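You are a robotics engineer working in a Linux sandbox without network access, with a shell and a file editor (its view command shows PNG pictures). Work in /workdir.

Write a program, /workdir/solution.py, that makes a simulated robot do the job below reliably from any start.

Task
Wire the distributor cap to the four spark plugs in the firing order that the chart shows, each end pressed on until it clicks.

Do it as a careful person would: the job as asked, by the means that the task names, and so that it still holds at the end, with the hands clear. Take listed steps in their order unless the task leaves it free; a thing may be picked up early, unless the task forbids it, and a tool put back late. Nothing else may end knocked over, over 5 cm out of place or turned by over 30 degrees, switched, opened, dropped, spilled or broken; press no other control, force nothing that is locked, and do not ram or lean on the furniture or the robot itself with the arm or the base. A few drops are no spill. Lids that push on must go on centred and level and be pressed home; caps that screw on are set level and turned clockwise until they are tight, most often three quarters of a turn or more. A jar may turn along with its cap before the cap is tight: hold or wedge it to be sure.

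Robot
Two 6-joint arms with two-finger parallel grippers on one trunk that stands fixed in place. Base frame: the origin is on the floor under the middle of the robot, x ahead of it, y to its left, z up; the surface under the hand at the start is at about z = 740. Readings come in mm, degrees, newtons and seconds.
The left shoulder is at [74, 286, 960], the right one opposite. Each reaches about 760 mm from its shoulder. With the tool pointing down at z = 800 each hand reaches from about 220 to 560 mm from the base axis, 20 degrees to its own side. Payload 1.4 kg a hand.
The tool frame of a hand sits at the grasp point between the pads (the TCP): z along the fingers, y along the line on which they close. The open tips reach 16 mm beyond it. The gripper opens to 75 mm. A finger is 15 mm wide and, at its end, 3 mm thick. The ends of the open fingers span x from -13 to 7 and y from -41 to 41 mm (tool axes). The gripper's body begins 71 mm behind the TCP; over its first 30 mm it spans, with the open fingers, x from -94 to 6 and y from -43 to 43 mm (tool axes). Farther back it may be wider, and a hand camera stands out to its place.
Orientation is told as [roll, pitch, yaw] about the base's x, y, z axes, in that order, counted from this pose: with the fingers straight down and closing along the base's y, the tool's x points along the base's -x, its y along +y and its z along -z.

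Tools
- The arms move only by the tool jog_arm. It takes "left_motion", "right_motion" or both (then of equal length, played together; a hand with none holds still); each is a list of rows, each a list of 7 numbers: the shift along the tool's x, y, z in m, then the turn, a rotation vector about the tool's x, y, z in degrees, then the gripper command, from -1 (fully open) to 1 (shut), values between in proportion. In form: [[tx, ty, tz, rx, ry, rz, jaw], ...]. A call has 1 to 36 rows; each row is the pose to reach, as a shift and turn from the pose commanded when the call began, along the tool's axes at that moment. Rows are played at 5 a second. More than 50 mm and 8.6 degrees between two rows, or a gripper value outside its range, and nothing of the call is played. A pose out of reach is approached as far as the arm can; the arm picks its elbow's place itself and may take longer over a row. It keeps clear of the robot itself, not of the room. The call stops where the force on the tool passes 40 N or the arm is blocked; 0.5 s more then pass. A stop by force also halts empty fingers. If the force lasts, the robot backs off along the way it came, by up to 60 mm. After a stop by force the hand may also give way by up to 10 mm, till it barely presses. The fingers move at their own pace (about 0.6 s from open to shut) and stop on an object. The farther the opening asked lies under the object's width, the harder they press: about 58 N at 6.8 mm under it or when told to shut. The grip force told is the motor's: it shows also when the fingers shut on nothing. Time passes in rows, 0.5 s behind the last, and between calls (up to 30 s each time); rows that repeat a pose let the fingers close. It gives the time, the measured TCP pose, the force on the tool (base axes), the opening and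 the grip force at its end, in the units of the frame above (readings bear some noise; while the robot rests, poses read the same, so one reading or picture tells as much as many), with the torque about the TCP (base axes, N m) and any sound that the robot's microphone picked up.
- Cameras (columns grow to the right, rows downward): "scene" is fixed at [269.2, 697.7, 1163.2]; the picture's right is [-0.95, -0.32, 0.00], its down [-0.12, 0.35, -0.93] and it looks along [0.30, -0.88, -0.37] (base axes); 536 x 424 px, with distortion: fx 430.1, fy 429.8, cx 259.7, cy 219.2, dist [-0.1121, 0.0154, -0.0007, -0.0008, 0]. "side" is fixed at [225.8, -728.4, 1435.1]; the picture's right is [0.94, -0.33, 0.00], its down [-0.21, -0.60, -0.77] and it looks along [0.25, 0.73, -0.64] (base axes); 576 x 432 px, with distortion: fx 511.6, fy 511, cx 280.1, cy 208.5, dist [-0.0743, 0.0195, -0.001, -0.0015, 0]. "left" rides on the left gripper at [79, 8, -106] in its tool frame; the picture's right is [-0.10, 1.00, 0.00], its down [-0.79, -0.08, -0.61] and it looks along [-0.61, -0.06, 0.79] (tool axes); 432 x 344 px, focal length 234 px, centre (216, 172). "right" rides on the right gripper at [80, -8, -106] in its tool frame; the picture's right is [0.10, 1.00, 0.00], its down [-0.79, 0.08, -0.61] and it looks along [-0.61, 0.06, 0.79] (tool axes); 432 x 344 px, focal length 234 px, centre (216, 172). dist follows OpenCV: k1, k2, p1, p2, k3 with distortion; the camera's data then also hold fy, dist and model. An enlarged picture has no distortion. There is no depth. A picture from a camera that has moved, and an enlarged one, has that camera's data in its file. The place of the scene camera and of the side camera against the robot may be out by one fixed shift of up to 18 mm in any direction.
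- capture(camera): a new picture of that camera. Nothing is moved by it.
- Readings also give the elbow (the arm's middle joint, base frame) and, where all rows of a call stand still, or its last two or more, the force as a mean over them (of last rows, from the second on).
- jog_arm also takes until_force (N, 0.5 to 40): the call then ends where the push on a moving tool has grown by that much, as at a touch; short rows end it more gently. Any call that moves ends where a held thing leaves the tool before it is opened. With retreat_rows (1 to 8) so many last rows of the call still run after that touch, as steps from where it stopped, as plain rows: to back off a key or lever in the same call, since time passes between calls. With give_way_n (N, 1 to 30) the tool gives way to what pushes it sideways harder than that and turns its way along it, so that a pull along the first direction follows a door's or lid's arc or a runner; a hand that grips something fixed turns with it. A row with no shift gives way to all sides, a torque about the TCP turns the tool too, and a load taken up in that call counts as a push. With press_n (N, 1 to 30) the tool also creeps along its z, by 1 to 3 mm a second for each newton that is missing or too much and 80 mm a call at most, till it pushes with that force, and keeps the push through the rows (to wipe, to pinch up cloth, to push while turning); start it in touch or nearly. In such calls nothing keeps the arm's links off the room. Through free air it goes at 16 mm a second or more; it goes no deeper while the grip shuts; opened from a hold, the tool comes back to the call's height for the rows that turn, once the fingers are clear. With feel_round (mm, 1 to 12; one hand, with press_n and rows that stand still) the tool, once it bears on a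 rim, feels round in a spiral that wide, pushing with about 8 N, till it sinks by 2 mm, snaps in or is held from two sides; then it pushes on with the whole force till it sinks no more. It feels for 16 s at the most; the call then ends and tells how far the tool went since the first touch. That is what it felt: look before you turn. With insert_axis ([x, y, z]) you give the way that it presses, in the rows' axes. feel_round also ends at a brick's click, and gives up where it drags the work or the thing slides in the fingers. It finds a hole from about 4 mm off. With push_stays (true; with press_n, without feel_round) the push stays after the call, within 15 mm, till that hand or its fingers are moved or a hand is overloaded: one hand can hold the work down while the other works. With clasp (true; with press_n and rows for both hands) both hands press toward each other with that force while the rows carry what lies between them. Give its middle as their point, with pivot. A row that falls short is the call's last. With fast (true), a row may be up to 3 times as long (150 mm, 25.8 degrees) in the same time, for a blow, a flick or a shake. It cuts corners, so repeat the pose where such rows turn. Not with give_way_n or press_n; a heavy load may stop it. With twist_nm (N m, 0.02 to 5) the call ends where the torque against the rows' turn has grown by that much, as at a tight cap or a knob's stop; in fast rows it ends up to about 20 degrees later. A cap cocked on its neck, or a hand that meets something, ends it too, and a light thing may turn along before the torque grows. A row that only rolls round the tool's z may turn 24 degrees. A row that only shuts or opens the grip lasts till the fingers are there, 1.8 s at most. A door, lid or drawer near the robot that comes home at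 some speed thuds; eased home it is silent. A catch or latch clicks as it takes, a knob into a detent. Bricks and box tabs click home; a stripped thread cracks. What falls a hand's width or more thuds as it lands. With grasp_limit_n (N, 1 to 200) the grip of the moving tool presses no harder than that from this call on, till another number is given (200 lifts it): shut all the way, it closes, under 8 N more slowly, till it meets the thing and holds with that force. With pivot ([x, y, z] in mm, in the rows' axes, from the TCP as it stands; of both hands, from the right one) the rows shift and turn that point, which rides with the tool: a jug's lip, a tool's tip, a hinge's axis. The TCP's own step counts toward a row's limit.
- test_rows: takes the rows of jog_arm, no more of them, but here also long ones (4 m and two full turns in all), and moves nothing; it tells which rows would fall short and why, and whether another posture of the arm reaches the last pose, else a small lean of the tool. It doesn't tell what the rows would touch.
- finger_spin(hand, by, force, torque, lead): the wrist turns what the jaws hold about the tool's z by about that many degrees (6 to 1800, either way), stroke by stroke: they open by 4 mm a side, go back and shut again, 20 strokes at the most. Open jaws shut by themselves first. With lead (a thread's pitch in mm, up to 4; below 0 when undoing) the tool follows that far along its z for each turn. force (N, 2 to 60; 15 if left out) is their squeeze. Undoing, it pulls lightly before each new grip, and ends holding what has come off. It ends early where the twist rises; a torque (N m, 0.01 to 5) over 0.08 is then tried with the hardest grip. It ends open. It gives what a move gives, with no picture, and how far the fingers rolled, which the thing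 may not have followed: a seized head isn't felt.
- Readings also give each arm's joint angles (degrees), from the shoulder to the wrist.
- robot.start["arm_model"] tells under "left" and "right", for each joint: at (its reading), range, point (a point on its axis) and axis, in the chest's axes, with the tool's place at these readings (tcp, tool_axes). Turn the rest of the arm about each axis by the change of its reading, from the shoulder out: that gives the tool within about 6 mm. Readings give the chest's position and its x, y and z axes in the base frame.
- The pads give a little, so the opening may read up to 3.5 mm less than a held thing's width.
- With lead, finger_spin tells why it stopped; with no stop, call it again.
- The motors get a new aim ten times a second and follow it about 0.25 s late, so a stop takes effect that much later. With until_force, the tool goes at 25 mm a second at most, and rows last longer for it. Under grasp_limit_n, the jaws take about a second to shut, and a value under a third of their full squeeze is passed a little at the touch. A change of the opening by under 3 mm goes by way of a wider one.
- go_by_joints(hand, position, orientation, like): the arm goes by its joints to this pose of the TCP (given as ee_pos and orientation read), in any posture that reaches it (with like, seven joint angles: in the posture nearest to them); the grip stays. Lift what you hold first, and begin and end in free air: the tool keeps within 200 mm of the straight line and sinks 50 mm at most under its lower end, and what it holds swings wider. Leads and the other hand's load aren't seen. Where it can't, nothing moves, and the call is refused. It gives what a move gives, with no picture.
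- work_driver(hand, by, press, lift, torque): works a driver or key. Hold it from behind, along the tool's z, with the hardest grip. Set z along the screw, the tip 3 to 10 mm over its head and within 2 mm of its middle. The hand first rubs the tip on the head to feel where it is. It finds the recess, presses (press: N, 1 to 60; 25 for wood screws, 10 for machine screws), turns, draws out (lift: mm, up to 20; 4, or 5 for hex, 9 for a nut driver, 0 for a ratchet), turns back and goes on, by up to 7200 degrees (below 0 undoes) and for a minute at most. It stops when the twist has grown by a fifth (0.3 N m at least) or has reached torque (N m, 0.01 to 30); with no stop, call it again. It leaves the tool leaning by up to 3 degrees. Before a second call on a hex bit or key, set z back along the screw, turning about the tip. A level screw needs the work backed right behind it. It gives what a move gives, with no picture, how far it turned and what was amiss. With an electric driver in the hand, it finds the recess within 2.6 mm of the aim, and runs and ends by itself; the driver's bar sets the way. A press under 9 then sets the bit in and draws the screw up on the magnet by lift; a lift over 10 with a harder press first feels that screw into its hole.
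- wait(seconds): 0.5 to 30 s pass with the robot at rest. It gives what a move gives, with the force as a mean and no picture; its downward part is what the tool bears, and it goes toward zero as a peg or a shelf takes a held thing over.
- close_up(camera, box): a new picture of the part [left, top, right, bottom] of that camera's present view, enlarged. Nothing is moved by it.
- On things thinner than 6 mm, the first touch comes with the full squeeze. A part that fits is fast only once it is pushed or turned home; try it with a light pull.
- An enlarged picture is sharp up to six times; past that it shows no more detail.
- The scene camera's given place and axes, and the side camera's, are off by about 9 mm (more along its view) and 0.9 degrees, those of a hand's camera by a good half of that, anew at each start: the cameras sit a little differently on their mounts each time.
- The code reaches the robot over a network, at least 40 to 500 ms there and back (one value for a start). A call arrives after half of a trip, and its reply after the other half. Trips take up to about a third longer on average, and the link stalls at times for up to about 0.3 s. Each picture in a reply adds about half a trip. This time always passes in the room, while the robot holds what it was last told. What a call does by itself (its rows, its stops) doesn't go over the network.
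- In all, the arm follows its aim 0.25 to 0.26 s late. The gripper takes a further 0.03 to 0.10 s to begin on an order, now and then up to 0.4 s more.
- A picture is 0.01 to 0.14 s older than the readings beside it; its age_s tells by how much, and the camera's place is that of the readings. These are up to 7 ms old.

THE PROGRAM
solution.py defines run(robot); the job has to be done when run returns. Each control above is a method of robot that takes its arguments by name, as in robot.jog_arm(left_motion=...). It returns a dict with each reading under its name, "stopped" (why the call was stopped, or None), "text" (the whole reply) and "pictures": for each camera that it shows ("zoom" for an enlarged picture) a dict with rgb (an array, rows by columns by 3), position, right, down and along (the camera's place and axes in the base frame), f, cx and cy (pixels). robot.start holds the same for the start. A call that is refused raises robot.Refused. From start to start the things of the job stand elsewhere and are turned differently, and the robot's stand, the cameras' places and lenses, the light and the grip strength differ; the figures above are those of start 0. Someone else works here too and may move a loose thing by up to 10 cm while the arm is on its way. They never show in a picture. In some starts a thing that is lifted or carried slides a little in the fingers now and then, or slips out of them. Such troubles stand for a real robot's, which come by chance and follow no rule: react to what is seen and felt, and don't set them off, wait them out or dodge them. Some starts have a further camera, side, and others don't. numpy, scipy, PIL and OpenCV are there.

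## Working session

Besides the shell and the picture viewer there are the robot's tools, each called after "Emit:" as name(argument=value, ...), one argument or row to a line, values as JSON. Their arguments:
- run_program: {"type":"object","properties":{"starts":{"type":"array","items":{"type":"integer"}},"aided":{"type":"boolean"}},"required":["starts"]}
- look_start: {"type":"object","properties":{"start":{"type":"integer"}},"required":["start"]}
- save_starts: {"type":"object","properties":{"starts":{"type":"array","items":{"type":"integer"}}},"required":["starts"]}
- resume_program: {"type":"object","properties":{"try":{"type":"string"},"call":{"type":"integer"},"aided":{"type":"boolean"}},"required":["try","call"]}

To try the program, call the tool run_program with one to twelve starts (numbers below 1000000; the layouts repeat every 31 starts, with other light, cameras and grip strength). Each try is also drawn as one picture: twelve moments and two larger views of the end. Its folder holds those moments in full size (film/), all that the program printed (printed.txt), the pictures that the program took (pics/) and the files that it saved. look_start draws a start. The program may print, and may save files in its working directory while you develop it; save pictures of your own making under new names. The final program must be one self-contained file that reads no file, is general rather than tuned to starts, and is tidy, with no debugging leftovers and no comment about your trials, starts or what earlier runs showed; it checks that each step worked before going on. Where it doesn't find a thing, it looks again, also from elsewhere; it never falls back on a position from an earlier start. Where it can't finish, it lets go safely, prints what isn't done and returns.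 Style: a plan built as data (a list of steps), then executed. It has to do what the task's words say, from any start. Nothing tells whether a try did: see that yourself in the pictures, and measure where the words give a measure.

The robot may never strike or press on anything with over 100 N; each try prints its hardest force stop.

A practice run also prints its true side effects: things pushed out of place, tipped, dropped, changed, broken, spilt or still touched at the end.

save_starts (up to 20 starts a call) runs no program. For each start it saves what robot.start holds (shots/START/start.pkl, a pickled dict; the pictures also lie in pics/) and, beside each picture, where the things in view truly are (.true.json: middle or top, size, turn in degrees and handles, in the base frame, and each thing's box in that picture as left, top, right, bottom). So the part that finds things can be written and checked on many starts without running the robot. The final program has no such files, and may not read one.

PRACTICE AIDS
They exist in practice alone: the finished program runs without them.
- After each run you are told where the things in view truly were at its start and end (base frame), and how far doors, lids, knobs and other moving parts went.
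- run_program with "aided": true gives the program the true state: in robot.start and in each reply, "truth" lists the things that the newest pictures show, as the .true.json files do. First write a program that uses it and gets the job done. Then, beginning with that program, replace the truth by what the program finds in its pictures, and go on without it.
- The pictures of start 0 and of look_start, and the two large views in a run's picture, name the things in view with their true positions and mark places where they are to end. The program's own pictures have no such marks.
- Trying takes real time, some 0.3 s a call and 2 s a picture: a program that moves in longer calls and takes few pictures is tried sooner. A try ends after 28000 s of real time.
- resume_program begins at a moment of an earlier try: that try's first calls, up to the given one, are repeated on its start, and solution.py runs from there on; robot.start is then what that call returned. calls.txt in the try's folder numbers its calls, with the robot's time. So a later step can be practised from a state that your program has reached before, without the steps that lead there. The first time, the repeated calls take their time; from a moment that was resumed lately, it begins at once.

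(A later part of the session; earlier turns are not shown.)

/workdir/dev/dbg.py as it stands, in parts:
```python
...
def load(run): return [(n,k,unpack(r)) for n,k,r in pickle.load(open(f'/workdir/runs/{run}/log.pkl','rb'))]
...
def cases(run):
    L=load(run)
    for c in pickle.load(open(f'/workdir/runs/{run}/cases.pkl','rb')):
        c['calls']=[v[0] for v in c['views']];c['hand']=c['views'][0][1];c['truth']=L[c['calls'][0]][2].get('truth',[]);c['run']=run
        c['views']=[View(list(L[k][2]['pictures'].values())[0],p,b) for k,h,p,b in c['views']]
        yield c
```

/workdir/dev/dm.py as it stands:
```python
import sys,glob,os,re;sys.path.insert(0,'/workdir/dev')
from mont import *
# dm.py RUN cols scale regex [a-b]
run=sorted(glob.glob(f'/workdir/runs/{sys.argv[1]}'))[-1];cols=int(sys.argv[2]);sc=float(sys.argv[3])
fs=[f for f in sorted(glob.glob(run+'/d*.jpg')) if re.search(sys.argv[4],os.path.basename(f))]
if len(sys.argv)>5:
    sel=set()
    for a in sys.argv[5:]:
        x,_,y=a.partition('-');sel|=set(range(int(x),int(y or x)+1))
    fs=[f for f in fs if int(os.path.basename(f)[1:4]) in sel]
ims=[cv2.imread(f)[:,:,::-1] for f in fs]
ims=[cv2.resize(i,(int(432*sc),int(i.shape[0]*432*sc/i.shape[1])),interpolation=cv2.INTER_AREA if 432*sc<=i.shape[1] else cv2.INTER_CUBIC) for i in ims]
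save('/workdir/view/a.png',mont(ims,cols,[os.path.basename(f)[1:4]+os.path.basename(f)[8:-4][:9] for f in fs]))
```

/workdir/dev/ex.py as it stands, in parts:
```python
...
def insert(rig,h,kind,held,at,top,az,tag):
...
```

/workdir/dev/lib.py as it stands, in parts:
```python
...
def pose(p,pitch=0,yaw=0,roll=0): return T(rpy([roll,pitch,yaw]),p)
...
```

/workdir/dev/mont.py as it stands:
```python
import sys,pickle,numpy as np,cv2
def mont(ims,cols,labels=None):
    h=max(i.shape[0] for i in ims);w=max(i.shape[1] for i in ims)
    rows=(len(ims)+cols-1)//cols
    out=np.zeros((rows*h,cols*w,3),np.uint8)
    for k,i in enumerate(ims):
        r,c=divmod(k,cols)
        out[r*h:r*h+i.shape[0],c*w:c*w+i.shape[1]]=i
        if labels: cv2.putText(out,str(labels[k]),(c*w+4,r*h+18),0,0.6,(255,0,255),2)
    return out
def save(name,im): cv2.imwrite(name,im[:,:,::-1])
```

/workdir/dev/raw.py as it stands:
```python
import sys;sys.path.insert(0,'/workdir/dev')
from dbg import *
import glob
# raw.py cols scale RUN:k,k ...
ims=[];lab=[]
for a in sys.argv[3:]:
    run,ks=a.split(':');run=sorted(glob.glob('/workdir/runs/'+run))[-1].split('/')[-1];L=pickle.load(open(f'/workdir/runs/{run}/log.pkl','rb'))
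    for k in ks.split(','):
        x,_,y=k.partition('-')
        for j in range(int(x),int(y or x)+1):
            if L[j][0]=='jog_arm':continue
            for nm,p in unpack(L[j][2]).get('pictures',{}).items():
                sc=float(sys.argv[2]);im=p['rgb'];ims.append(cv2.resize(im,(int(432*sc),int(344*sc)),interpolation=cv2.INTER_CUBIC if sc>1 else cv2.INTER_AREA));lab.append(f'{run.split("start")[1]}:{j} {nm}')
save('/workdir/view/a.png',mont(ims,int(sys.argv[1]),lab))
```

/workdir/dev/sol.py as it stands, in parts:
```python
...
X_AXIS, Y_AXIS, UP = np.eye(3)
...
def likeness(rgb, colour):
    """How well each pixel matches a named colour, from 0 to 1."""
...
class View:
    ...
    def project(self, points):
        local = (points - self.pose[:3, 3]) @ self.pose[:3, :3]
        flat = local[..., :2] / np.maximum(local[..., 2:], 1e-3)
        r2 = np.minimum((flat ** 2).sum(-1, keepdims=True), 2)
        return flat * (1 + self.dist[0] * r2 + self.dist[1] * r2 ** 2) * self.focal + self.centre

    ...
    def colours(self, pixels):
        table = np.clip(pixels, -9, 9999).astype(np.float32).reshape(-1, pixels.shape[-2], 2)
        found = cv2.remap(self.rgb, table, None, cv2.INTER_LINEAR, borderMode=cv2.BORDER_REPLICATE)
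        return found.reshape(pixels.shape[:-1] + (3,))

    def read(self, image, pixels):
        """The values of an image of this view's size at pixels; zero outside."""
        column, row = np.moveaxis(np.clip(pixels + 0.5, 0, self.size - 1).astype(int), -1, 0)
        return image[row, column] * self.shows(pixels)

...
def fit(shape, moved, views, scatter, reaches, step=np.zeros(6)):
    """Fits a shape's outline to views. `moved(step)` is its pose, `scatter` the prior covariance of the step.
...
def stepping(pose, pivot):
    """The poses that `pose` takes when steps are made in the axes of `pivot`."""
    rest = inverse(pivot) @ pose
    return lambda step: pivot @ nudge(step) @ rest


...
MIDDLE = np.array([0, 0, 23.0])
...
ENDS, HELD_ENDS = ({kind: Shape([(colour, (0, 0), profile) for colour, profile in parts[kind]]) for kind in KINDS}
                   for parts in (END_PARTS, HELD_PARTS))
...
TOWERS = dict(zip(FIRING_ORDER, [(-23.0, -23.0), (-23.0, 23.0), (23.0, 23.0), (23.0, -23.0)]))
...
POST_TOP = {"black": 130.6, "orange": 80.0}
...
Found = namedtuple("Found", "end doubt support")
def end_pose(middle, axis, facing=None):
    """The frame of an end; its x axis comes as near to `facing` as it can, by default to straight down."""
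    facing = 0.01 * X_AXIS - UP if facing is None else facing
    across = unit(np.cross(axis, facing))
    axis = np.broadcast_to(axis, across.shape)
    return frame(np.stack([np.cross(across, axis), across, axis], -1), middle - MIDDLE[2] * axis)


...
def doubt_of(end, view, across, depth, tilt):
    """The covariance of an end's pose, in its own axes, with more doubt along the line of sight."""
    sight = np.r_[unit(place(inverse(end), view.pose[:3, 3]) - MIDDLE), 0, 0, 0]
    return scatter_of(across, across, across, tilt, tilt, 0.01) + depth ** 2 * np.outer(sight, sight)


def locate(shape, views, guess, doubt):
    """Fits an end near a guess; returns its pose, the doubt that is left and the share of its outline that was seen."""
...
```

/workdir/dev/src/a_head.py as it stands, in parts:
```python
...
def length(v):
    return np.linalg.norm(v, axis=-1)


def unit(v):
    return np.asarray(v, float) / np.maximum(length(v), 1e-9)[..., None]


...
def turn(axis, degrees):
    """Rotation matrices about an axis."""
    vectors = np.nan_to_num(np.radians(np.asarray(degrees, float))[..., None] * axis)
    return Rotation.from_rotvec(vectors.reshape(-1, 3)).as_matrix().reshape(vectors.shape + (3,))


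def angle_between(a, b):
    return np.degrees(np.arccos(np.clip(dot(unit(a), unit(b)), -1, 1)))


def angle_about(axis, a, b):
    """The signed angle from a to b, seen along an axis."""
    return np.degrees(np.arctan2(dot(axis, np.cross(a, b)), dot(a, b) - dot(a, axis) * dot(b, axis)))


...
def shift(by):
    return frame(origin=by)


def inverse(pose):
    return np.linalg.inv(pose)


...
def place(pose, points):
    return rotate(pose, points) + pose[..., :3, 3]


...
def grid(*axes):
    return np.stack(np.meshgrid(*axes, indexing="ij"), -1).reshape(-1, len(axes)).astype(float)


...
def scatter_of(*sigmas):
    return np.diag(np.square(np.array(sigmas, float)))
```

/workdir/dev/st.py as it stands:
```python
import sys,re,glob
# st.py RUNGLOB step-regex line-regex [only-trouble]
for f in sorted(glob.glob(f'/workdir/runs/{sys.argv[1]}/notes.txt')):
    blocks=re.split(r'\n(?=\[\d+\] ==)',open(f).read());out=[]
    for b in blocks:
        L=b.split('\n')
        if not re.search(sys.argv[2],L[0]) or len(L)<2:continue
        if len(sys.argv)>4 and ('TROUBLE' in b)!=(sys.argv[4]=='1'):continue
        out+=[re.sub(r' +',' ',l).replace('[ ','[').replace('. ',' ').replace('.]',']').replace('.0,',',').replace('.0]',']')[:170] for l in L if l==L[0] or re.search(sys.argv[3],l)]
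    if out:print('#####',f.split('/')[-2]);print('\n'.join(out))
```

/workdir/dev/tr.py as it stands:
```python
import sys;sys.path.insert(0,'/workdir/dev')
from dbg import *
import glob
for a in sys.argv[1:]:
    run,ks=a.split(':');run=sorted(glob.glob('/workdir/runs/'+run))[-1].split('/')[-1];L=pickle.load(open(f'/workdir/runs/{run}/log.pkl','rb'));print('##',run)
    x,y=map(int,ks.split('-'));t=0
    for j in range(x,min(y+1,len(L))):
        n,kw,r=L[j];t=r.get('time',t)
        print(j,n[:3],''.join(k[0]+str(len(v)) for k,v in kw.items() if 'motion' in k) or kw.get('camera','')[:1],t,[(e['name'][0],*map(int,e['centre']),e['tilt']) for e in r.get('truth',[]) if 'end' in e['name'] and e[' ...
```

View /workdir/view/a.png

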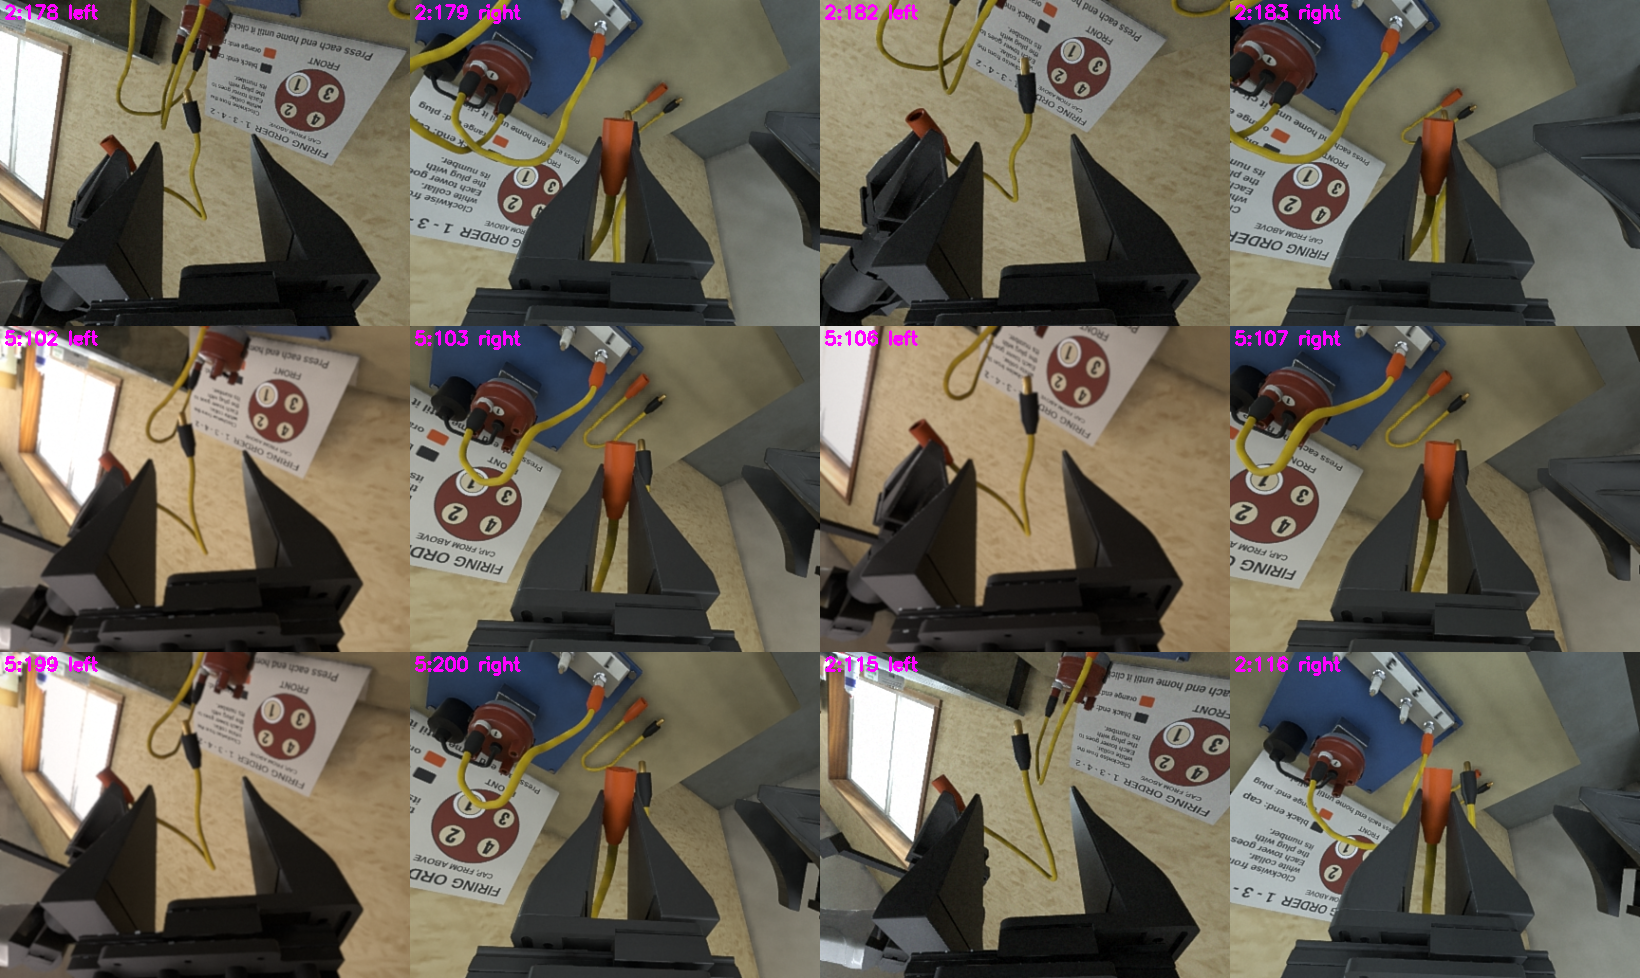

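```bash
cd /workdir && python3 - <<'EOF'
import sys,glob,re;sys.path.insert(0,'/workdir/dev')
from dbg import *
L=load('020_start2')
for t in L[192][2]['truth']:
    if t['centre'][2]>900: print(t)
print(L[192][2]['text'][:600])
EOF
python3 dev/st.py '020_start12' "share \(3|pick_up \(3" 'found|locate|tri|expect|chose|shut|width|TROU' | head -50; python3 dev/st.py '020_start11' "share \(2" 'found|locate|tri|expect|chose|shut|width|TROU' | head -30
```

```text
{'name': 'ignition lead', 'centre': [461.0, -30.0, 944.0], 'corners': [[529.0, -88.0, 904.0], [418.0, 12.0, 845.0], [418.0, 12.0, 845.0], [529.0, -88.0, 904.0]], 'top_z': 1001.0}
{'name': 'ignition lead', 'centre': [413.0, 92.0, 1048.0], 'corners': [[460.0, 99.0, 1092.0], [447.0, 127.0, 1091.0], [359.0, 40.0, 1029.0], [359.0, 40.0, 1029.0]], 'top_z': 1097.0}
{'name': 'black lead end', 'centre': [376.0, 79.0, 944.0], 'size': [17.0, 17.0, 47.0], 'yaw': -57.0, 'tilt': 33, 'foot_top_z': [918.0, 970.0]}
{'name': 'orange lead end', 'centre': [348.0, 28.0, 1016.0], 'size': [18.0, 18.0, 46.0], 'yaw': -46.0, 'tilt': 51, 'foot_top_z': [995.0, 1038.0]}
{'name': 'ignition lead', 'centre': [468.0, -83.0, 945.0], 'corners': [[529.0, -42.0, 904.0], [529.0, -42.0, 904.0], [418.0, -91.0, 845.0], [447.0, -117.0, 972.0]], 'top_z': 1003.0}
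2.49 times; it has an f, cx and cy of its own
##### 020_start12
[74] == pick_up (3,) t 88.8
[80] chose right orange [-232 -107.9 9.1] heading 11 cost 4.3
[86] locate look_closely 0.93 step [1.2 -0.9 3 -0.6 0.5 0 ] at [327.5 -173.8 748.2] axis [0.93, 0.37, 0.02]
[88] shut right orange middle in tool [2.2 1.5 6.4]
[89] width 16.6 slant 90
[91] == share (3,) t 110.3
[93] expect [377.8 70.3 934.7] [0.24, 0.35, 0.9] true [('b', [379, 5, 972], 49), ('o', [357, -1, 1025], 54)]
[94] locate find_hanging_end 0.79 step [-1.9 -13.1 2.5 -0.6 0.2 0 ] at [384.1 3.4 973.3] axis [0.35, 0.65, 0.67]
[95] locate find_hanging_end 0.13 step [-0.6 -2.4 -0 0.9 -3.5 -0 ] at [437.3 41.7 1015.6] axis [-0.19, 0.2, 0.96]
[95] found [384.1 3.4 973.3] [0.41, 0.61, 0.68]
[97] expect [358.1 -0.3 971.3] [0.48, 0.57, 0.66] true [('b', [356, 5, 976], 51), ('o', [329, -4, 1036], 60)]
[98] locate find_hanging_end 0.74 step [0.4 -2 2.1 4.4 -1.5 -0 ] at [362.5 7.1 976.2] axis [0.33, 0.74, 0.59]
[98] locate find_hanging_end 0.23 step [5.2 7.7 2.2 -1.3 0.9 -0 ] at [426.3 35.1 823.1] axis [0.09, -0.52, 0.85]
[98] locate find_hanging_end 0.22 step [-3 -1.3 -2.9 -2.8 -4 -0 ] at [425.3 -6.3 822.7] axis [-0.08, 0.43, 0.9]
[98] locate find_hanging_end 0.24 step [1.1 6.2 -3.1 -0.2 -2.5 -0 ] at [421.1 40.7 830.6] axis [-0.18, -0.39, 0.9]
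[99] locate find_hanging_end 0.27 step [3.9 24.9 -3.2 -0.2 -8.3 0 ] at [355.1 -8.7 1052.9] axis [0.32, -0.53, 0.78]
[99] found [362.5 7.1 976.2] [0.42, 0.67, 0.62]
[102] locate look_closely 0.9 step [0.8 0.3 -1 1.3 -0.6 -0 ] at [362.1 7 974.9] axis [0.44, 0.65, 0.63]
[105] locate look_closely 0.89 step [-0.4 0.6 -1 1.1 -0.3 -0 ] at [361.1 6.5 974.6] axis [0.45, 0.63, 0.63]
[108] locate look_closely 0.9 step [0.3 1 -1.1 -0.1 0.1 -0 ] at [359.9 6.5 973.7] axis [0.45, 0.63, 0.63]
[108] shut left black middle in tool [3.2 0.7 -0.6]
[109] width 15.5 slant 72
[113] expect [404.8 149.4 922.3] [0.36, -0.25, 0.9] true [('b', [356, 208, 1020], 51)]
[114] locate find_hanging_end 0.85 step [-16.3 13.6 17 3.2 -3.3 -0 ] at [410.4 154.8 854.6] axis [0.51, 0.22, 0.83]
[114] locate find_hanging_end 0.75 step [-2.1 -0.4 1.4 -3.6 2.6 0 ] at [339.6 52.8 711.3] axis [0.52, 0.51, 0.68]
[115] locate find_hanging_end 0.93 step [-23.4 -9.5 -1 -6.3 -4 -0 ] at [404.3 166.1 877.1] axis [0.31, 0.2, 0.93]
[115] tri [397.2 164.6 876.5] [0.38, 0.26, 0.89] tilt 28 miss 13.8
[115] found [397.2 164.6 876.5] [0.38, 0.26, 0.89]
[118] locate look_closely 0.96 step [1.4 4.8 6.1 2.9 -1 0 ] at [397.9 170.8 881.3] axis [0.4, 0.21, 0.89]
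[121] locate look_closely 0.06 step [-2.8 -0.1 2.7 -0.4 -0.2 0 ] at [396.8 170.1 885 ] axis [0.39, 0.21, 0.89]
[121] locate look_closely 0.83 step [-0.1 -6.3 6.7 -8.5 -0.9 -0 ] at [384.2 194.2 866.8] axis [0.21, 0.03, 0.98]
[124] locate look_closely 0.05 step [2.1 1.1 -2.3 0.2 0.1 0 ] at [385.5 195.5 864.1] axis [0.21, 0.03, 0.98]
[124] TROUBLE share (3,) the orange end is not seen well from close by
[126] == share (3,) t 157.2
[128] expect [411.7 168.3 885 ] [0.41, -0.26, 0.87] true [('b', [359, 227, 1006], 63)]
[129] locate find_hanging_end 0.69 step [-4.2 2 8.7 -4.6 0.5 0 ] at [401.8 190.1 830.8] axis [0.47, 0.2, 0.86]
[129] locate find_hanging_end 0.7 step [-1.3 -1.1 -0.3 -4 2.3 -0 ] at [339.5 52.2 710.2] axis [0.48, 0.5, 0.72]
[130] locate find_hanging_end 0.85 step [-1.1 -1 4.7 0 -1.1 -0 ] at [396.2 195.1 851.2] axis [0.08, -0.13, 0.99]
[130] tri [393.3 196.2 850.1] [0.46, 0.2, 0.86] tilt 30 miss 10.4
[130] found [393.3 196.2 850.1] [0.46, 0.2, 0.86]
[133] locate look_closely 0.93 step [-0 -1.7 1.5 0.3 -1.9 -0 ] at [394.7 194.9 851.4] axis [0.44, 0.18, 0.88]
[136] locate look_closely 0.05 step [-1.5 -1.7 2.6 -0.1 -0.1 0 ] at [395.3 193.3 854.4] axis [0.44, 0.18, 0.88]
[136] locate look_closely 0.5 step [-12 7.8 -16.3 -1.2 -6.6 0 ] at [373.9 208.7 840.9] axis [0, -0.39, 0.92]
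[139] locate look_closely 0.0 step [0 0 0 0 0 0] at [373.9 208.7 840.9] axis [0, -0.39, 0.92]
[139] TROUBLE share (3,) the orange end is not seen well from close by
[141] == share (3,) t 176.0
[143] expect [391.2 145.4 944.2] [0.27, -0.29, 0.92] true [('b', [359, 209, 1020], 40)]
[144] locate find_hanging_end 0.81 step [-12.7 7.9 9.2 1.6 0.2 0 ] at [393.2 161.9 891.6] axis [0.53, 0.01, 0.85]
[145] locate find_hanging_end 0.86 step [-21.7 -14.2 -1.7 -3.7 -1.7 0 ] at [400.7 167.4 893.9] axis [0.4, 0.16, 0.9]
##### 020_start11
[203] == share (2,) t 307.3
[205] expect [319.1 79.4 922.9] [0.25, 0.33, 0.91] true [('b', [262, 39, 1006], 49), ('o', [324, 79, 921], 24)]
[206] locate find_hanging_end 0.45 step [0.5 1.4 -2.3 1.9 0.7 -0 ] at [333.9 47.7 910.7] axis [0.16, 0.51, 0.84]
[207] locate find_hanging_end 0.97 step [9.2 1.2 0.2 -1.3 -0.1 -0 ] at [322.1 87.4 919.4] axis [0.27, 0.35, 0.9]
[207] tri [315.9 85.6 906.3] [0.27, 0.34, 0.9] tilt 26 miss 27.6
[207] found [322.1 87.4 919.4] [0.26, 0.33, 0.9]
[210] locate look_closely 0.32 step [-6.2 -3.6 -1.3 -0.2 -0.7 0 ] at [321 80.3 920.9] axis [0.25, 0.33, 0.91]
[210] locate look_closely 0.41 step [1.1 1.7 -0.9 2.6 0.2 0 ] at [328.2 59.1 914.2] axis [0.15, 0.51, 0.85]
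[213] locate look_closely 0.16 step [1 -0.8 0.5 -0.4 -0.6 0 ] at [329.3 59.9 914 ] axis [0.14, 0.5, 0.85]
[213] locate look_closely 0.58 step [11.1 12.4 -2.9 1 2 0 ] at [337.3 64.4 936.1] axis [0.03, 0.53, 0.85]
[216] locate look_closely 0.38 step [1.3 -1.4 -1.6 1 0.5 0 ] at [338.7 64.6 934.1] axis [0.05, 0.53, 0.84]
[216] TROUBLE share (2,) the orange end is not seen well from close by
[218] == share (2,) t 334.2
[220] expect [316.9 81.4 870.7] [0.31, 0.31, 0.9] true [('b', [254, 48, 966], 55)]
[221] locate find_hanging_end 0.44 step [-7.4 -5.1 -4.5 -0.4 -0.5 0 ] at [321 65.7 857.7] axis [0.15, 0.5, 0.85]
[222] locate find_hanging_end 0.97 step [7.9 0.9 -0.1 -2.2 0.1 -0 ] at [320.6 87.3 867.3] axis [0.31, 0.32, 0.9]
[222] tri [313.3 85 856.2] [0.26, 0.27, 0.93] tilt 22 miss 19.8
[222] found [313.3 85 856.2] [0.26, 0.27, 0.93]
[225] locate look_closely 0.63 step [-3.8 -6.2 4.1 0.7 3.3 0 ] at [316.3 79.3 861.5] axis [0.3, 0.3, 0.9]
[228] locate look_closely 0.6 step [-0.2 -0.3 2.5 -0 -0.4 -0 ] at [317.2 79.7 863.9] axis [0.3, 0.3, 0.91]
[231] locate look_closely 0.53 step [-0 -0.3 1.6 -0.9 0.4 0 ] at [317.8 80 865.4] axis [0.29, 0.32, 0.9]
[231] locate look_closely 0.43 step [3.1 4.2 -1 2.5 0.6 0 ] at [323.3 72.3 870.5] axis [0.18, 0.5, 0.84]
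[231] shut left orange middle in tool [-3.4 -1 -0.9]
[232] width 16.5 slant 67
```

```bash
cd /workdir && python3 dev/raw.py 4 0.95 020_start12:94,95,114,115,117,120,123,132,135 020_start11:206,210,216; python3 dev/tr.py 020_start12:86-124 | cut -c1-150
```

```text
## 020_start12
86 clo r 0 []  
87 jog r2 103.5 []  
88 jog r3 104.8 []  
89 jog r2 105.8 []  
90 jog r5 107.5 []  
91 jog r11 110.3 [('b', 399, -161, 945, 45), ('o', 382, -153, 994, 46)]  
92 jog r14l14 115.5 [('b', 378, -6, 973, 52), ('o', 357, -1, 1025, 54)]  
93 wai  117.3 [('b', 379, 5, 972, 49), ('o', 357, -1, 1025, 54)]  
94 cap l 117.3 [('b', 379, 5, 972, 49), ('o', 357, -1, 1025, 54)]  
95 cap r 117.3 [('b', 379, 5, 972, 49), ('o', 357, -1, 1025, 54)]  
96 jog r7l7 121.7 [('b', 359, 6, 975, 50), ('o', 329, -5, 1035, 60)]  
97 wai  123.5 [('b', 356, 5, 976, 51), ('o', 329, -4, 1036, 60)]  
98 cap l 123.5 [('b', 356, 5, 976, 51), ('o', 329, -4, 1036, 60)]  
99 cap r 123.5 [('b', 356, 5, 976, 51), ('o', 329, -4, 1036, 60)]  
100 jog l6 127.3 [('b', 356, 5, 976, 51), ('o', 329, -4, 1036, 60)]  
101 cap l 127.3 [('b', 356, 5, 976, 51), ('o', 329, -4, 1036, 60)]  
102 clo l 127.3 [('b', 356, 5, 976, 51), ('o', 329, -4, 1036, 60)]  
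103 jog l5 129.5 [('b', 356, 5, 976, 51), ('o', 329, -4, 1036, 60)]  
104 cap l 129.5 [('b', 356, 5, 976, 51), ('o', 329, -4, 1036, 60)]  
105 clo l 129.5 [('b', 356, 5, 976, 51), ('o', 329, -4, 1036, 60)]  
106 jog l4 131.6 [('b', 356, 5, 976, 51), ('o', 329, -4, 1036, 60)]  
107 cap l 131.6 [('b', 356, 5, 976, 51), ('o', 329, -4, 1036, 60)]  
108 clo l 131.6 [('b', 356, 5, 976, 51), ('o', 329, -4, 1036, 60)]  
109 jog l2 133.6 [('b', 356, 5, 975, 51), ('o', 329, -4, 1036, 60)]  
110 jog r2 134.8 [('b', 356, 5, 975, 51), ('o', 392, -29, 942, 34)]  
111 jog r4 136.3 [('b', 356, 5, 975, 51), ('o', 387, -29, 943, 37)]  
112 jog l19r19 142.3 [('b', 356, 208, 1020, 51)]  
113 wai  144.2 [('b', 356, 208, 1020, 51)]  
114 cap l 144.2 [('b', 356, 207, 1020, 51)]  
115 cap r 144.2 [('b', 356, 207, 1020, 51)]  
116 jog r11 148.8 [('b', 357, 207, 1020, 51)]  
117 cap r 148.8 [('b', 357, 207, 1020, 51)]  
118 clo r 148.8 [('b', 357, 207, 1020, 51)]  
119 jog r4 150.8 [('b', 357, 207, 1020, 51)]  
120 cap r 150.8 [('b', 357, 207, 1020, 51)]  
121 clo r 150.8 [('b', 357, 207, 1020, 51)]  
122 jog r6 153.4 [('b', 355, 208, 1020, 51)]  
123 cap r 153.4 [('b', 355, 208, 1020, 51)]  
124 clo r 153.4 [('b', 355, 208, 1020, 51)]  
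```

View /workdir/view/a.png

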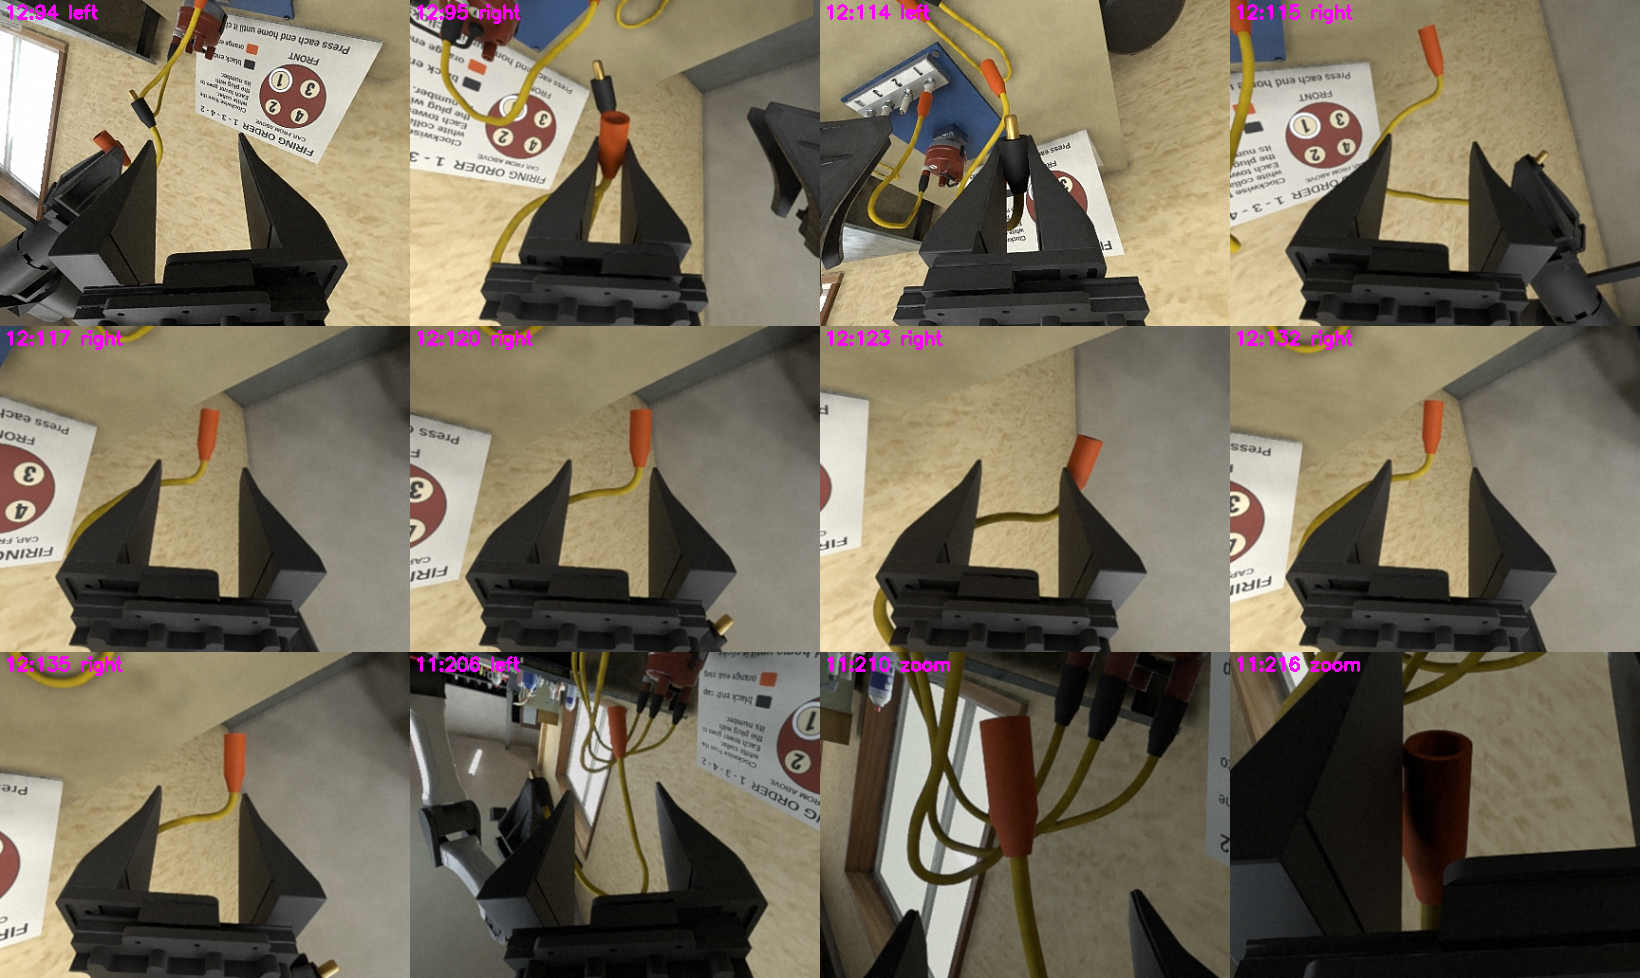

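```bash
cd /workdir && cat > dev/t19.py <<'EOF'
import sys,glob,re;sys.path.insert(0,'/workdir/dev')
from dbg import *
from multiprocessing import Pool
def work(run):
    out=[]
    for c in cases(run):
        if c['who']!='look_closely' or place(c['found'],MIDDLE)[2]<800 or c['support']<0.6: continue
        E=c['found'];m=place(E,MIDDLE);v=c['views'][0];d=length(m-v.pose[:3,3])
        T=[t for t in c['truth'] if t['name'].startswith(c['kind'])]
        t=min(T,key=lambda t:length(np.array(t['centre'])-m)) if T else None
        if t is not None and length(np.array(t['centre'])-m)>25:t=None
        n=unit(np.cross(E[:3,2],m-v.pose[:3,3]));r=[]
        for p in (-15,15):
            g=end_pose(m+[2,-2,1],turn(n,p)@E[:3,2])
            f=F(c,g);r+=[angle_about(n,E[:3,2],f.end[:3,2]),f.support,angle_between(f.end[:3,2],UP)-t['tilt'] if t else np.nan]
        out.append([c['kind']=='black',d,c['support'],angle_between(E[:3,2],UP)-t['tilt'] if t else np.nan,*r])
    return out
def F0(c,g): return locate(ENDS[c['kind']],c['views'],g,doubt_of(g,c['views'][0],4,8,10))
def F1(c,g):
    f=F0(c,g)
    return locate(ENDS[c['kind']],c['views'][1:],f.end,doubt_of(f.end,c['views'][0],1,5,10))
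F=globals()['F'+sys.argv[1]]
if __name__=='__main__':
    runs=[r.split('/')[-1] for r in sorted(glob.glob('/workdir/runs/020_*'))]
    t=time.time();R=np.array(sum(Pool(8).map(work,runs),[]));print(len(R),time.time()-t)
    for k in (1,0):
        for lo,hi in ((0,150),(150,185),(185,300)):
            S=R[(R[:,0]==k)&(R[:,1]>lo)&(R[:,1]<=hi)]
            print('black' if k else 'orange',lo,len(S),'ref sup',S[:,2].mean().round(2),'tilt err',np.nanmean(S[:,3]).round(1),np.nanstd(S[:,3]).round(1),'| -15:',np.percentile(S[:,4],[10,50,90]),S[:,5].mean().round(2),'| +15:',np.percentile(S[:,7],[10,50,90]),S[:,8].mean().round(2))
EOF
export OMP_NUM_THREADS=1; nproc; python3 dev/t19.py 0; python3 dev/t19.py 1
```

```text
1
168 31.471302270889282
black 0 31 ref sup 0.88 tilt err 0.2 0.4 | -15: [-3.2 -0.1 -0. ] 0.88 | +15: [0.1 0.2 0.4] 0.89
black 150 32 ref sup 0.91 tilt err 0.3 0.6 | -15: [-10.2  -4.4  -0.2] 0.87 | +15: [0.2 0.8 1.6] 0.92
black 185 32 ref sup 0.89 tilt err 0.5 0.8 | -15: [-9.8 -5.8 -2.6] 0.85 | +15: [0.3 1.6 5.5] 0.89
orange 0 19 ref sup 0.83 tilt err 0.2 0.4 | -15: [-11.1  -6.   -4.5] 0.82 | +15: [0.4 0.8 2.5] 0.82
orange 150 23 ref sup 0.84 tilt err 0.0 0.5 | -15: [-7.  -3.5 -0.6] 0.86 | +15: [1.5 3.6 5.8] 0.82
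orange 185 31 ref sup 0.86 tilt err -0.1 2.1 | -15: [-8.2 -5.2 -2. ] 0.83 | +15: [ 7.9 10.9 15.6] 0.84
168 46.38803696632385
black 0 31 ref sup 0.88 tilt err 0.2 0.4 | -15: [0.  0.1 0.3] 0.87 | +15: [-0.1  0.1  0.3] 0.87
black 150 32 ref sup 0.91 tilt err 0.3 0.6 | -15: [-0.6  0.1  1. ] 0.91 | +15: [-0.1  0.3  1.1] 0.91
black 185 32 ref sup 0.89 tilt err 0.5 0.8 | -15: [-2.9 -0.3  0.7] 0.89 | +15: [-0.6  0.3  2.5] 0.89
orange 0 19 ref sup 0.83 tilt err 0.2 0.4 | -15: [-11.3  -5.4  -0.2] 0.82 | +15: [-1.5  0.1  1.4] 0.83
orange 150 23 ref sup 0.84 tilt err 0.0 0.5 | -15: [-6.4 -2.6 -0.1] 0.88 | +15: [-1.7 -0.1  3.8] 0.86
orange 185 31 ref sup 0.86 tilt err -0.1 2.1 | -15: [-3.4 -1.4 -0.3] 0.9 | +15: [ 5.5 10.4 15.7] 0.86
```

```bash
cd /workdir && cat >> dev/t19.py <<'EOF'
EOF
python3 - <<'EOF'
s=open('/workdir/dev/t19.py').read()
s=s.replace("F=globals()","""def refit(shape,views,E,doubt,reaches):
    moved=stepping(E,E@shift(MIDDLE));step,left,su=fit(shape,moved,views,doubt,reaches);return Found(moved(step),left,su)
def F2(c,g):
    f=F0(c,g)
    return refit(ENDS[c['kind']],c['views'][1:],f.end,doubt_of(f.end,c['views'][0],2,8,10),(6,4,3,3,2,2))
def F3(c,g):
    sh=ENDS[c['kind']];V=c['views'];d=doubt_of(g,V[0],4,8,10)
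    f=locate(sh,V[:1],g,d)
    return locate(sh,V[1:],f.end,doubt_of(f.end,V[0],1,6,10))
F=globals()""").replace("Pool(8).map(work,runs)","map(work,runs)")
open('/workdir/dev/t19.py','w').write(s)
EOF
export OMP_NUM_THREADS=1; python3 dev/t19.py 2; python3 dev/t19.py 3
cat > dev/t20.py <<'EOF'
import sys,glob,re;sys.path.insert(0,'/workdir/dev')
from dbg import *
def refit(shape,views,E,doubt,reaches):
    moved=stepping(E,E@shift(MIDDLE));step,left,su=fit(shape,moved,views,doubt,reaches);return Found(moved(step),left,su)
def F0(c,g): return locate(HELD_ENDS[c['kind']],c['views'],g,scatter_of(4,.8,3,1,4,.01))
def F1(c,g): return locate(HELD_ENDS[c['kind']],c['views'],g,scatter_of(4,.8,3,3,8,.01))
def F2(c,g): return refit(HELD_ENDS[c['kind']],c['views'],F1(c,g).end,scatter_of(4,.8,3,3,8,.01),(4,3,3,2,2))
def F3(c,g): return locate(HELD_ENDS[c['kind']],c['views'],F1(c,g).end,scatter_of(3,.8,2,3,8,.01))
R=[]
for run in [r.split('/')[-1] for r in sorted(glob.glob('/workdir/runs/020_*'))]:
    last={}
    for c in cases(run):
        if c['who']!='line_up':continue
        m=place(c['found'],MIDDLE);z=place(inverse(c['board']),c['found'][:3,3])[2]-POST_TOP[c['kind']]
        T=[t for t in c['truth'] if t['name'].startswith(c['kind'])]
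        t=min(T,key=lambda t:length(np.array(t['centre'])-m)) if T else None
        if t is None or length(np.array(t['centre'])-m)>14 or z<2:continue
        r=[]
        for F in (F0,F1,F2,F3):
            f=F(c,c['guess']);r+=[angle_between(f.end[:3,2],UP)-t['tilt'],f.support,angle_between(f.end[:3,2],c['guess'][:3,2])]
        R.append([c['kind']=='black',t['tilt'],*r])
        if t['tilt']>6 and c['calls'][0]<230:print(run,c['calls'],c['kind'],t['tilt'],np.array(r))
R=np.array(R)
for k in (1,0):
    S=R[(R[:,0]==k)&(R[:,1]<4)];print(k,len(S),'mean',S[:,2:].mean(0).round(2).tolist(),'p95',np.percentile(S[:,2:],95,0))
EOF
python3 dev/t20.py
```

```text
168 63.39999222755432
black 0 31 ref sup 0.88 tilt err 0.2 0.4 | -15: [-0.   0.1  0.3] 0.87 | +15: [-0.1  0.1  0.3] 0.87
black 150 32 ref sup 0.91 tilt err 0.3 0.6 | -15: [-10.2   0.1   1.2] 0.88 | +15: [-0.1  0.3  1.2] 0.91
black 185 32 ref sup 0.89 tilt err 0.5 0.8 | -15: [-7.5 -2.1  0.1] 0.87 | +15: [-0.2  0.5  3.2] 0.89
orange 0 19 ref sup 0.83 tilt err 0.2 0.4 | -15: [-11.2  -5.4  -0.2] 0.81 | +15: [-0.3  0.1  2.2] 0.82
orange 150 23 ref sup 0.84 tilt err 0.0 0.5 | -15: [-6.5 -2.6 -0.1] 0.88 | +15: [-0.5  2.3  4. ] 0.84
orange 185 31 ref sup 0.86 tilt err -0.1 2.1 | -15: [-5.9 -1.4 -0.3] 0.89 | +15: [ 7.2 10.3 15.7] 0.86
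168 64.65637874603271
black 0 31 ref sup 0.88 tilt err 0.2 0.4 | -15: [-0.1 -0.   0.1] 0.87 | +15: [-0.   0.1  0.3] 0.87
black 150 32 ref sup 0.91 tilt err 0.3 0.6 | -15: [-0.8 -0.3  0.2] 0.9 | +15: [0.  0.5 1.2] 0.9
black 185 32 ref sup 0.89 tilt err 0.5 0.8 | -15: [-5.9 -2.3 -0.3] 0.85 | +15: [0.3 1.4 8.8] 0.87
orange 0 19 ref sup 0.83 tilt err 0.2 0.4 | -15: [-11.3  -5.5  -0.8] 0.8 | +15: [0.  0.6 3. ] 0.82
orange 150 23 ref sup 0.84 tilt err 0.0 0.5 | -15: [-7.3 -3.3 -0.5] 0.88 | +15: [-0.5  2.4  4.9] 0.85
orange 185 31 ref sup 0.86 tilt err -0.1 2.1 | -15: [-6.8 -4.  -1.1] 0.87 | +15: [ 5.6 11.6 15.6] 0.85
020_start15 [126] black 7 [-2.5  0.7  4.2 -0.1  0.7  6.6  0.   0.7  6.7  0.1  0.7  6.7]
020_start2 [197] black 14 [-9.3  0.5  4.6 -5.2  0.6  8.7 -3.6  0.5 10.3  0.2  0.6 14.1]
020_start2 [202] black 10 [-7.5  0.5  2.2 -5.7  0.5  3.9 -3.4  0.6  6.3 -4.8  0.6  4.9]
020_start2 [211] black 8 [-5.5  0.7  2.3 -5.   0.7  3.  -4.5  0.7  3.5 -4.3  0.7  3.7]
020_start5 [70] orange 7 [-5.7  0.7  0.4 -5.5  0.7  0.6 -5.5  0.7  0.7 -5.5  0.7  0.6]
020_start5 [121] black 12 [-8.4  0.6  2.8 -0.2  0.6 11.   0.2  0.7 11.4  0.2  0.7 11.4]
020_start5 [126] black 8 [-6.4  0.5  2.  -0.6  0.6  7.8  0.1  0.6  8.4  0.   0.6  8.4]
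020_start5 [140] black 7 [-6.3  0.5  0.6 -0.3  0.6  6.6  0.1  0.6  7.   0.1  0.6  7. ]
020_start5 [149] black 7 [-6.5  0.5  0.5 -1.   0.6  5.7 -0.7  0.6  6.1 -0.8  0.6  6. ]
1 125 mean [-0.53, 0.68, 0.48, -0.41, 0.68, 0.63, -0.35, 0.68, 0.7, -0.34, 0.68, 0.7] p95 [0.6 0.8 1.4 0.9 0.8 1.7 0.9 0.8 1.9 0.9 0.8 1.9]
0 93 mean [-0.38, 0.7, 0.7, -0.11, 0.7, 1.09, -0.01, 0.7, 1.22, 0.13, 0.7, 1.31] p95 [1.1 0.8 2.1 1.9 0.8 3.3 1.9 0.8 3.8 2.8 0.8 4. ]
```

```bash
cd /workdir && python3 - <<'EOF'
import sys,glob,re;sys.path.insert(0,'/workdir/dev')
from dbg import *
np.set_printoptions(precision=2)
rows=[]
for run in [r.split('/')[-1] for r in sorted(glob.glob('/workdir/runs/020_*'))]:
    A=[]
    for c in cases(run):
        if c['kind']!='orange' or c['who']=='line_up' or c['support']<(0.3 if run.endswith('11') else .6):continue
        v=c['views'][-1];p=v.project(place(c['found'],grid((-3,0,3),(0,),(6,14,22,30))));rgb=np.median(v.colours(p),0);r,g,b=rgb+3
        A.append([*rgb,r/g,(g-b)/(r-b),1-b/r,likeness(rgb,'orange'),c['support']])
        if run.endswith('11'):print(c['calls'],np.array(A[-1]),v.glare.max().round(2))
    A=np.array(A);print(run,len(A),'min',A.min(0),'max',A.max(0)[3:6])
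# red cap colours
for run in [r.split('/')[-1] for r in sorted(glob.glob('/workdir/runs/020_*'))]:
    A=[]
    for c in cases(run):
        if c['who']!='line_up' or c['kind']!='black':continue
        v=c['views'][-1];B=c['board'];t=min(TOWERS.values(),key=lambda t:length(place(B,(*t,130))-c['found'][:3,3]))
        rgb=np.median(v.colours(v.project(place(B,grid((t[0],),(t[1],),(121,123,125))))),0);r,g,b=rgb+3;A.append([*rgb,r/g,(g-b)/(r-b),1-b/r])
    print(run,'red',np.percentile(A,10,0),np.percentile(A,90,0))
EOF
```

```text
020_start0 12 min [57.   20.43  4.57  2.22  0.28  0.77  1.    0.68] max [2.56 0.3  0.87]
020_start1 12 min [49.18 15.07  3.31  2.24  0.26  0.78  1.    0.74] max [2.89 0.31 0.88]
[29, 30] [160.35  66.2   26.8    2.36   0.29   0.82   1.     0.99] 0.0
[86, 87] [101.85  41.52  13.82   2.35   0.31   0.84   1.     0.97] 0.0
[151] [172.6   73.43  31.84   2.3    0.3    0.8    1.     0.79] 0.0
[152] [213.89  93.44  47.51   2.25   0.28   0.77   0.98   1.  ] 0.0
[154, 155] [153.82  68.11  32.95   2.21   0.29   0.77   1.     0.98] 0.0
[157, 158] [113.04  46.63  20.19   2.34   0.28   0.8    1.     1.  ] 0.0
[160, 161] [121.46  51.11  23.58   2.3    0.28   0.79   1.     0.92] 0.0
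[206] [109.43  45.66  19.69   2.31   0.29   0.8    1.     0.45] 0.02
[207] [202.42  86.51  38.17   2.29   0.29   0.8    1.     0.97] 0.0
[209, 210] [80.81 30.63  9.3   2.49  0.3   0.85  1.    0.32] 0.0
[209, 210] [75.76 27.68  7.17  2.57  0.3   0.87  1.    0.41] 0.0
[212, 213] [87.4  33.39 10.78  2.48  0.3   0.85  1.    0.58] 0.0
[215, 216] [30.63  6.71  1.53  3.46  0.18  0.87  0.42  0.38] 0.01
[221] [112.55  45.56  19.56   2.38   0.28   0.8    1.     0.44] 0.0
[222] [207.63  88.79  40.24   2.29   0.29   0.79   1.     0.97] 0.03
[224, 225] [87.39 34.27 11.89  2.43  0.3   0.84  1.    0.63] 0.3
[227, 228] [71.9  27.53 10.17  2.45  0.28  0.82  1.    0.6 ] 0.12
[230, 231] [50.15 15.22  3.44  2.92  0.25  0.88  1.    0.53] 0.02
[230, 231] [47.74 14.94  2.82  2.83  0.27  0.89  1.    0.43] 0.02
020_start11 19 min [30.63  6.71  1.53  2.21  0.18  0.77  0.42  0.32] max [3.46 0.31 0.89]
020_start12 43 min [71.32 28.49 10.13  2.15  0.28  0.76  0.89  0.62] max [2.36 0.32 0.83]
020_start15 17 min [48.52 14.61  3.51  2.21  0.25  0.77  0.98  0.71] max [2.93 0.31 0.89]
020_start2 14 min [79.31 32.34 11.87  2.19  0.29  0.77  0.99  0.78] max [2.35 0.33 0.84]
020_start24 11 min [56.86 20.43  4.29  2.16  0.28  0.76  0.91  0.68] max [2.55 0.32 0.89]
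020_start3 12 min [48.26 13.16  3.05  2.16  0.22  0.75  0.84  0.64] max [3.17 0.32 0.88]
020_start5 12 min [61.83 22.69  4.63  2.24  0.28  0.77  1.    0.6 ] max [2.52 0.32 0.88]
020_start7 10 min [69.47 24.19  6.22  2.29  0.28  0.8   1.    0.74] max [2.67 0.32 0.89]
020_start8 16 min [61.44 23.05  6.82  2.21  0.28  0.77  1.    0.7 ] max [2.47 0.32 0.85]
020_start9 2 min [129.03  55.29  22.63   2.23   0.3    0.79   1.     0.99] max [2.27 0.31 0.81]
020_start0 red [47.02 24.9  19.24  1.19  0.15  0.29] [100.58  67.48  62.65   1.94   0.55   0.6 ]
020_start1 red [38.09 21.93 17.45  1.18  0.16  0.36] [80.81 53.36 47.51  2.06  0.61  0.64]
020_start11 red [48.68 23.54 16.33  1.26  0.1   0.29] [113.4   86.33  79.62   2.     0.26   0.63]
020_start12 red [66.6  42.8  38.18  1.16  0.11  0.32] [125.06 110.51  83.75   1.55   0.61   0.42]
020_start15 red [21.64 20.26 16.22  1.03  0.15  0.08] [80.87 54.19 50.01  1.85  0.7   0.59]
020_start2 red [39.83 20.32 14.93  1.05 -0.34  0.19] [111.38  72.43  72.     1.92   0.46   0.61]
020_start24 red [42.73 21.92 15.6   1.29  0.18  0.33] [84.29 67.69 55.29  1.87  0.39  0.61]
020_start3 red [53.09 24.12 17.35  1.41  0.15  0.37] [100.03  70.76  65.39   2.03   0.22   0.65]
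020_start5 red [16.2  14.35 10.21  1.    0.15  0.13] [105.14  85.57  67.96   1.98   0.89   0.62]
020_start7 red [64.99 33.65 26.16  1.49  0.16  0.39] [117.05  68.78  60.46   1.96   0.2    0.59]
020_start8 red [36.57 19.02 14.21  1.65  0.17  0.48] [68.91 36.45 30.18  1.84  0.25  0.58]
020_start9 red [38.01 21.35 14.95  1.07  0.21  0.27] [54.55 48.22 36.03  1.74  0.71  0.58]
```

```bash
cd /workdir && python3 dev/dm.py 020_start11 4 0.95 'look_cl|find_h' 206-231
```

```text
(no output)
```

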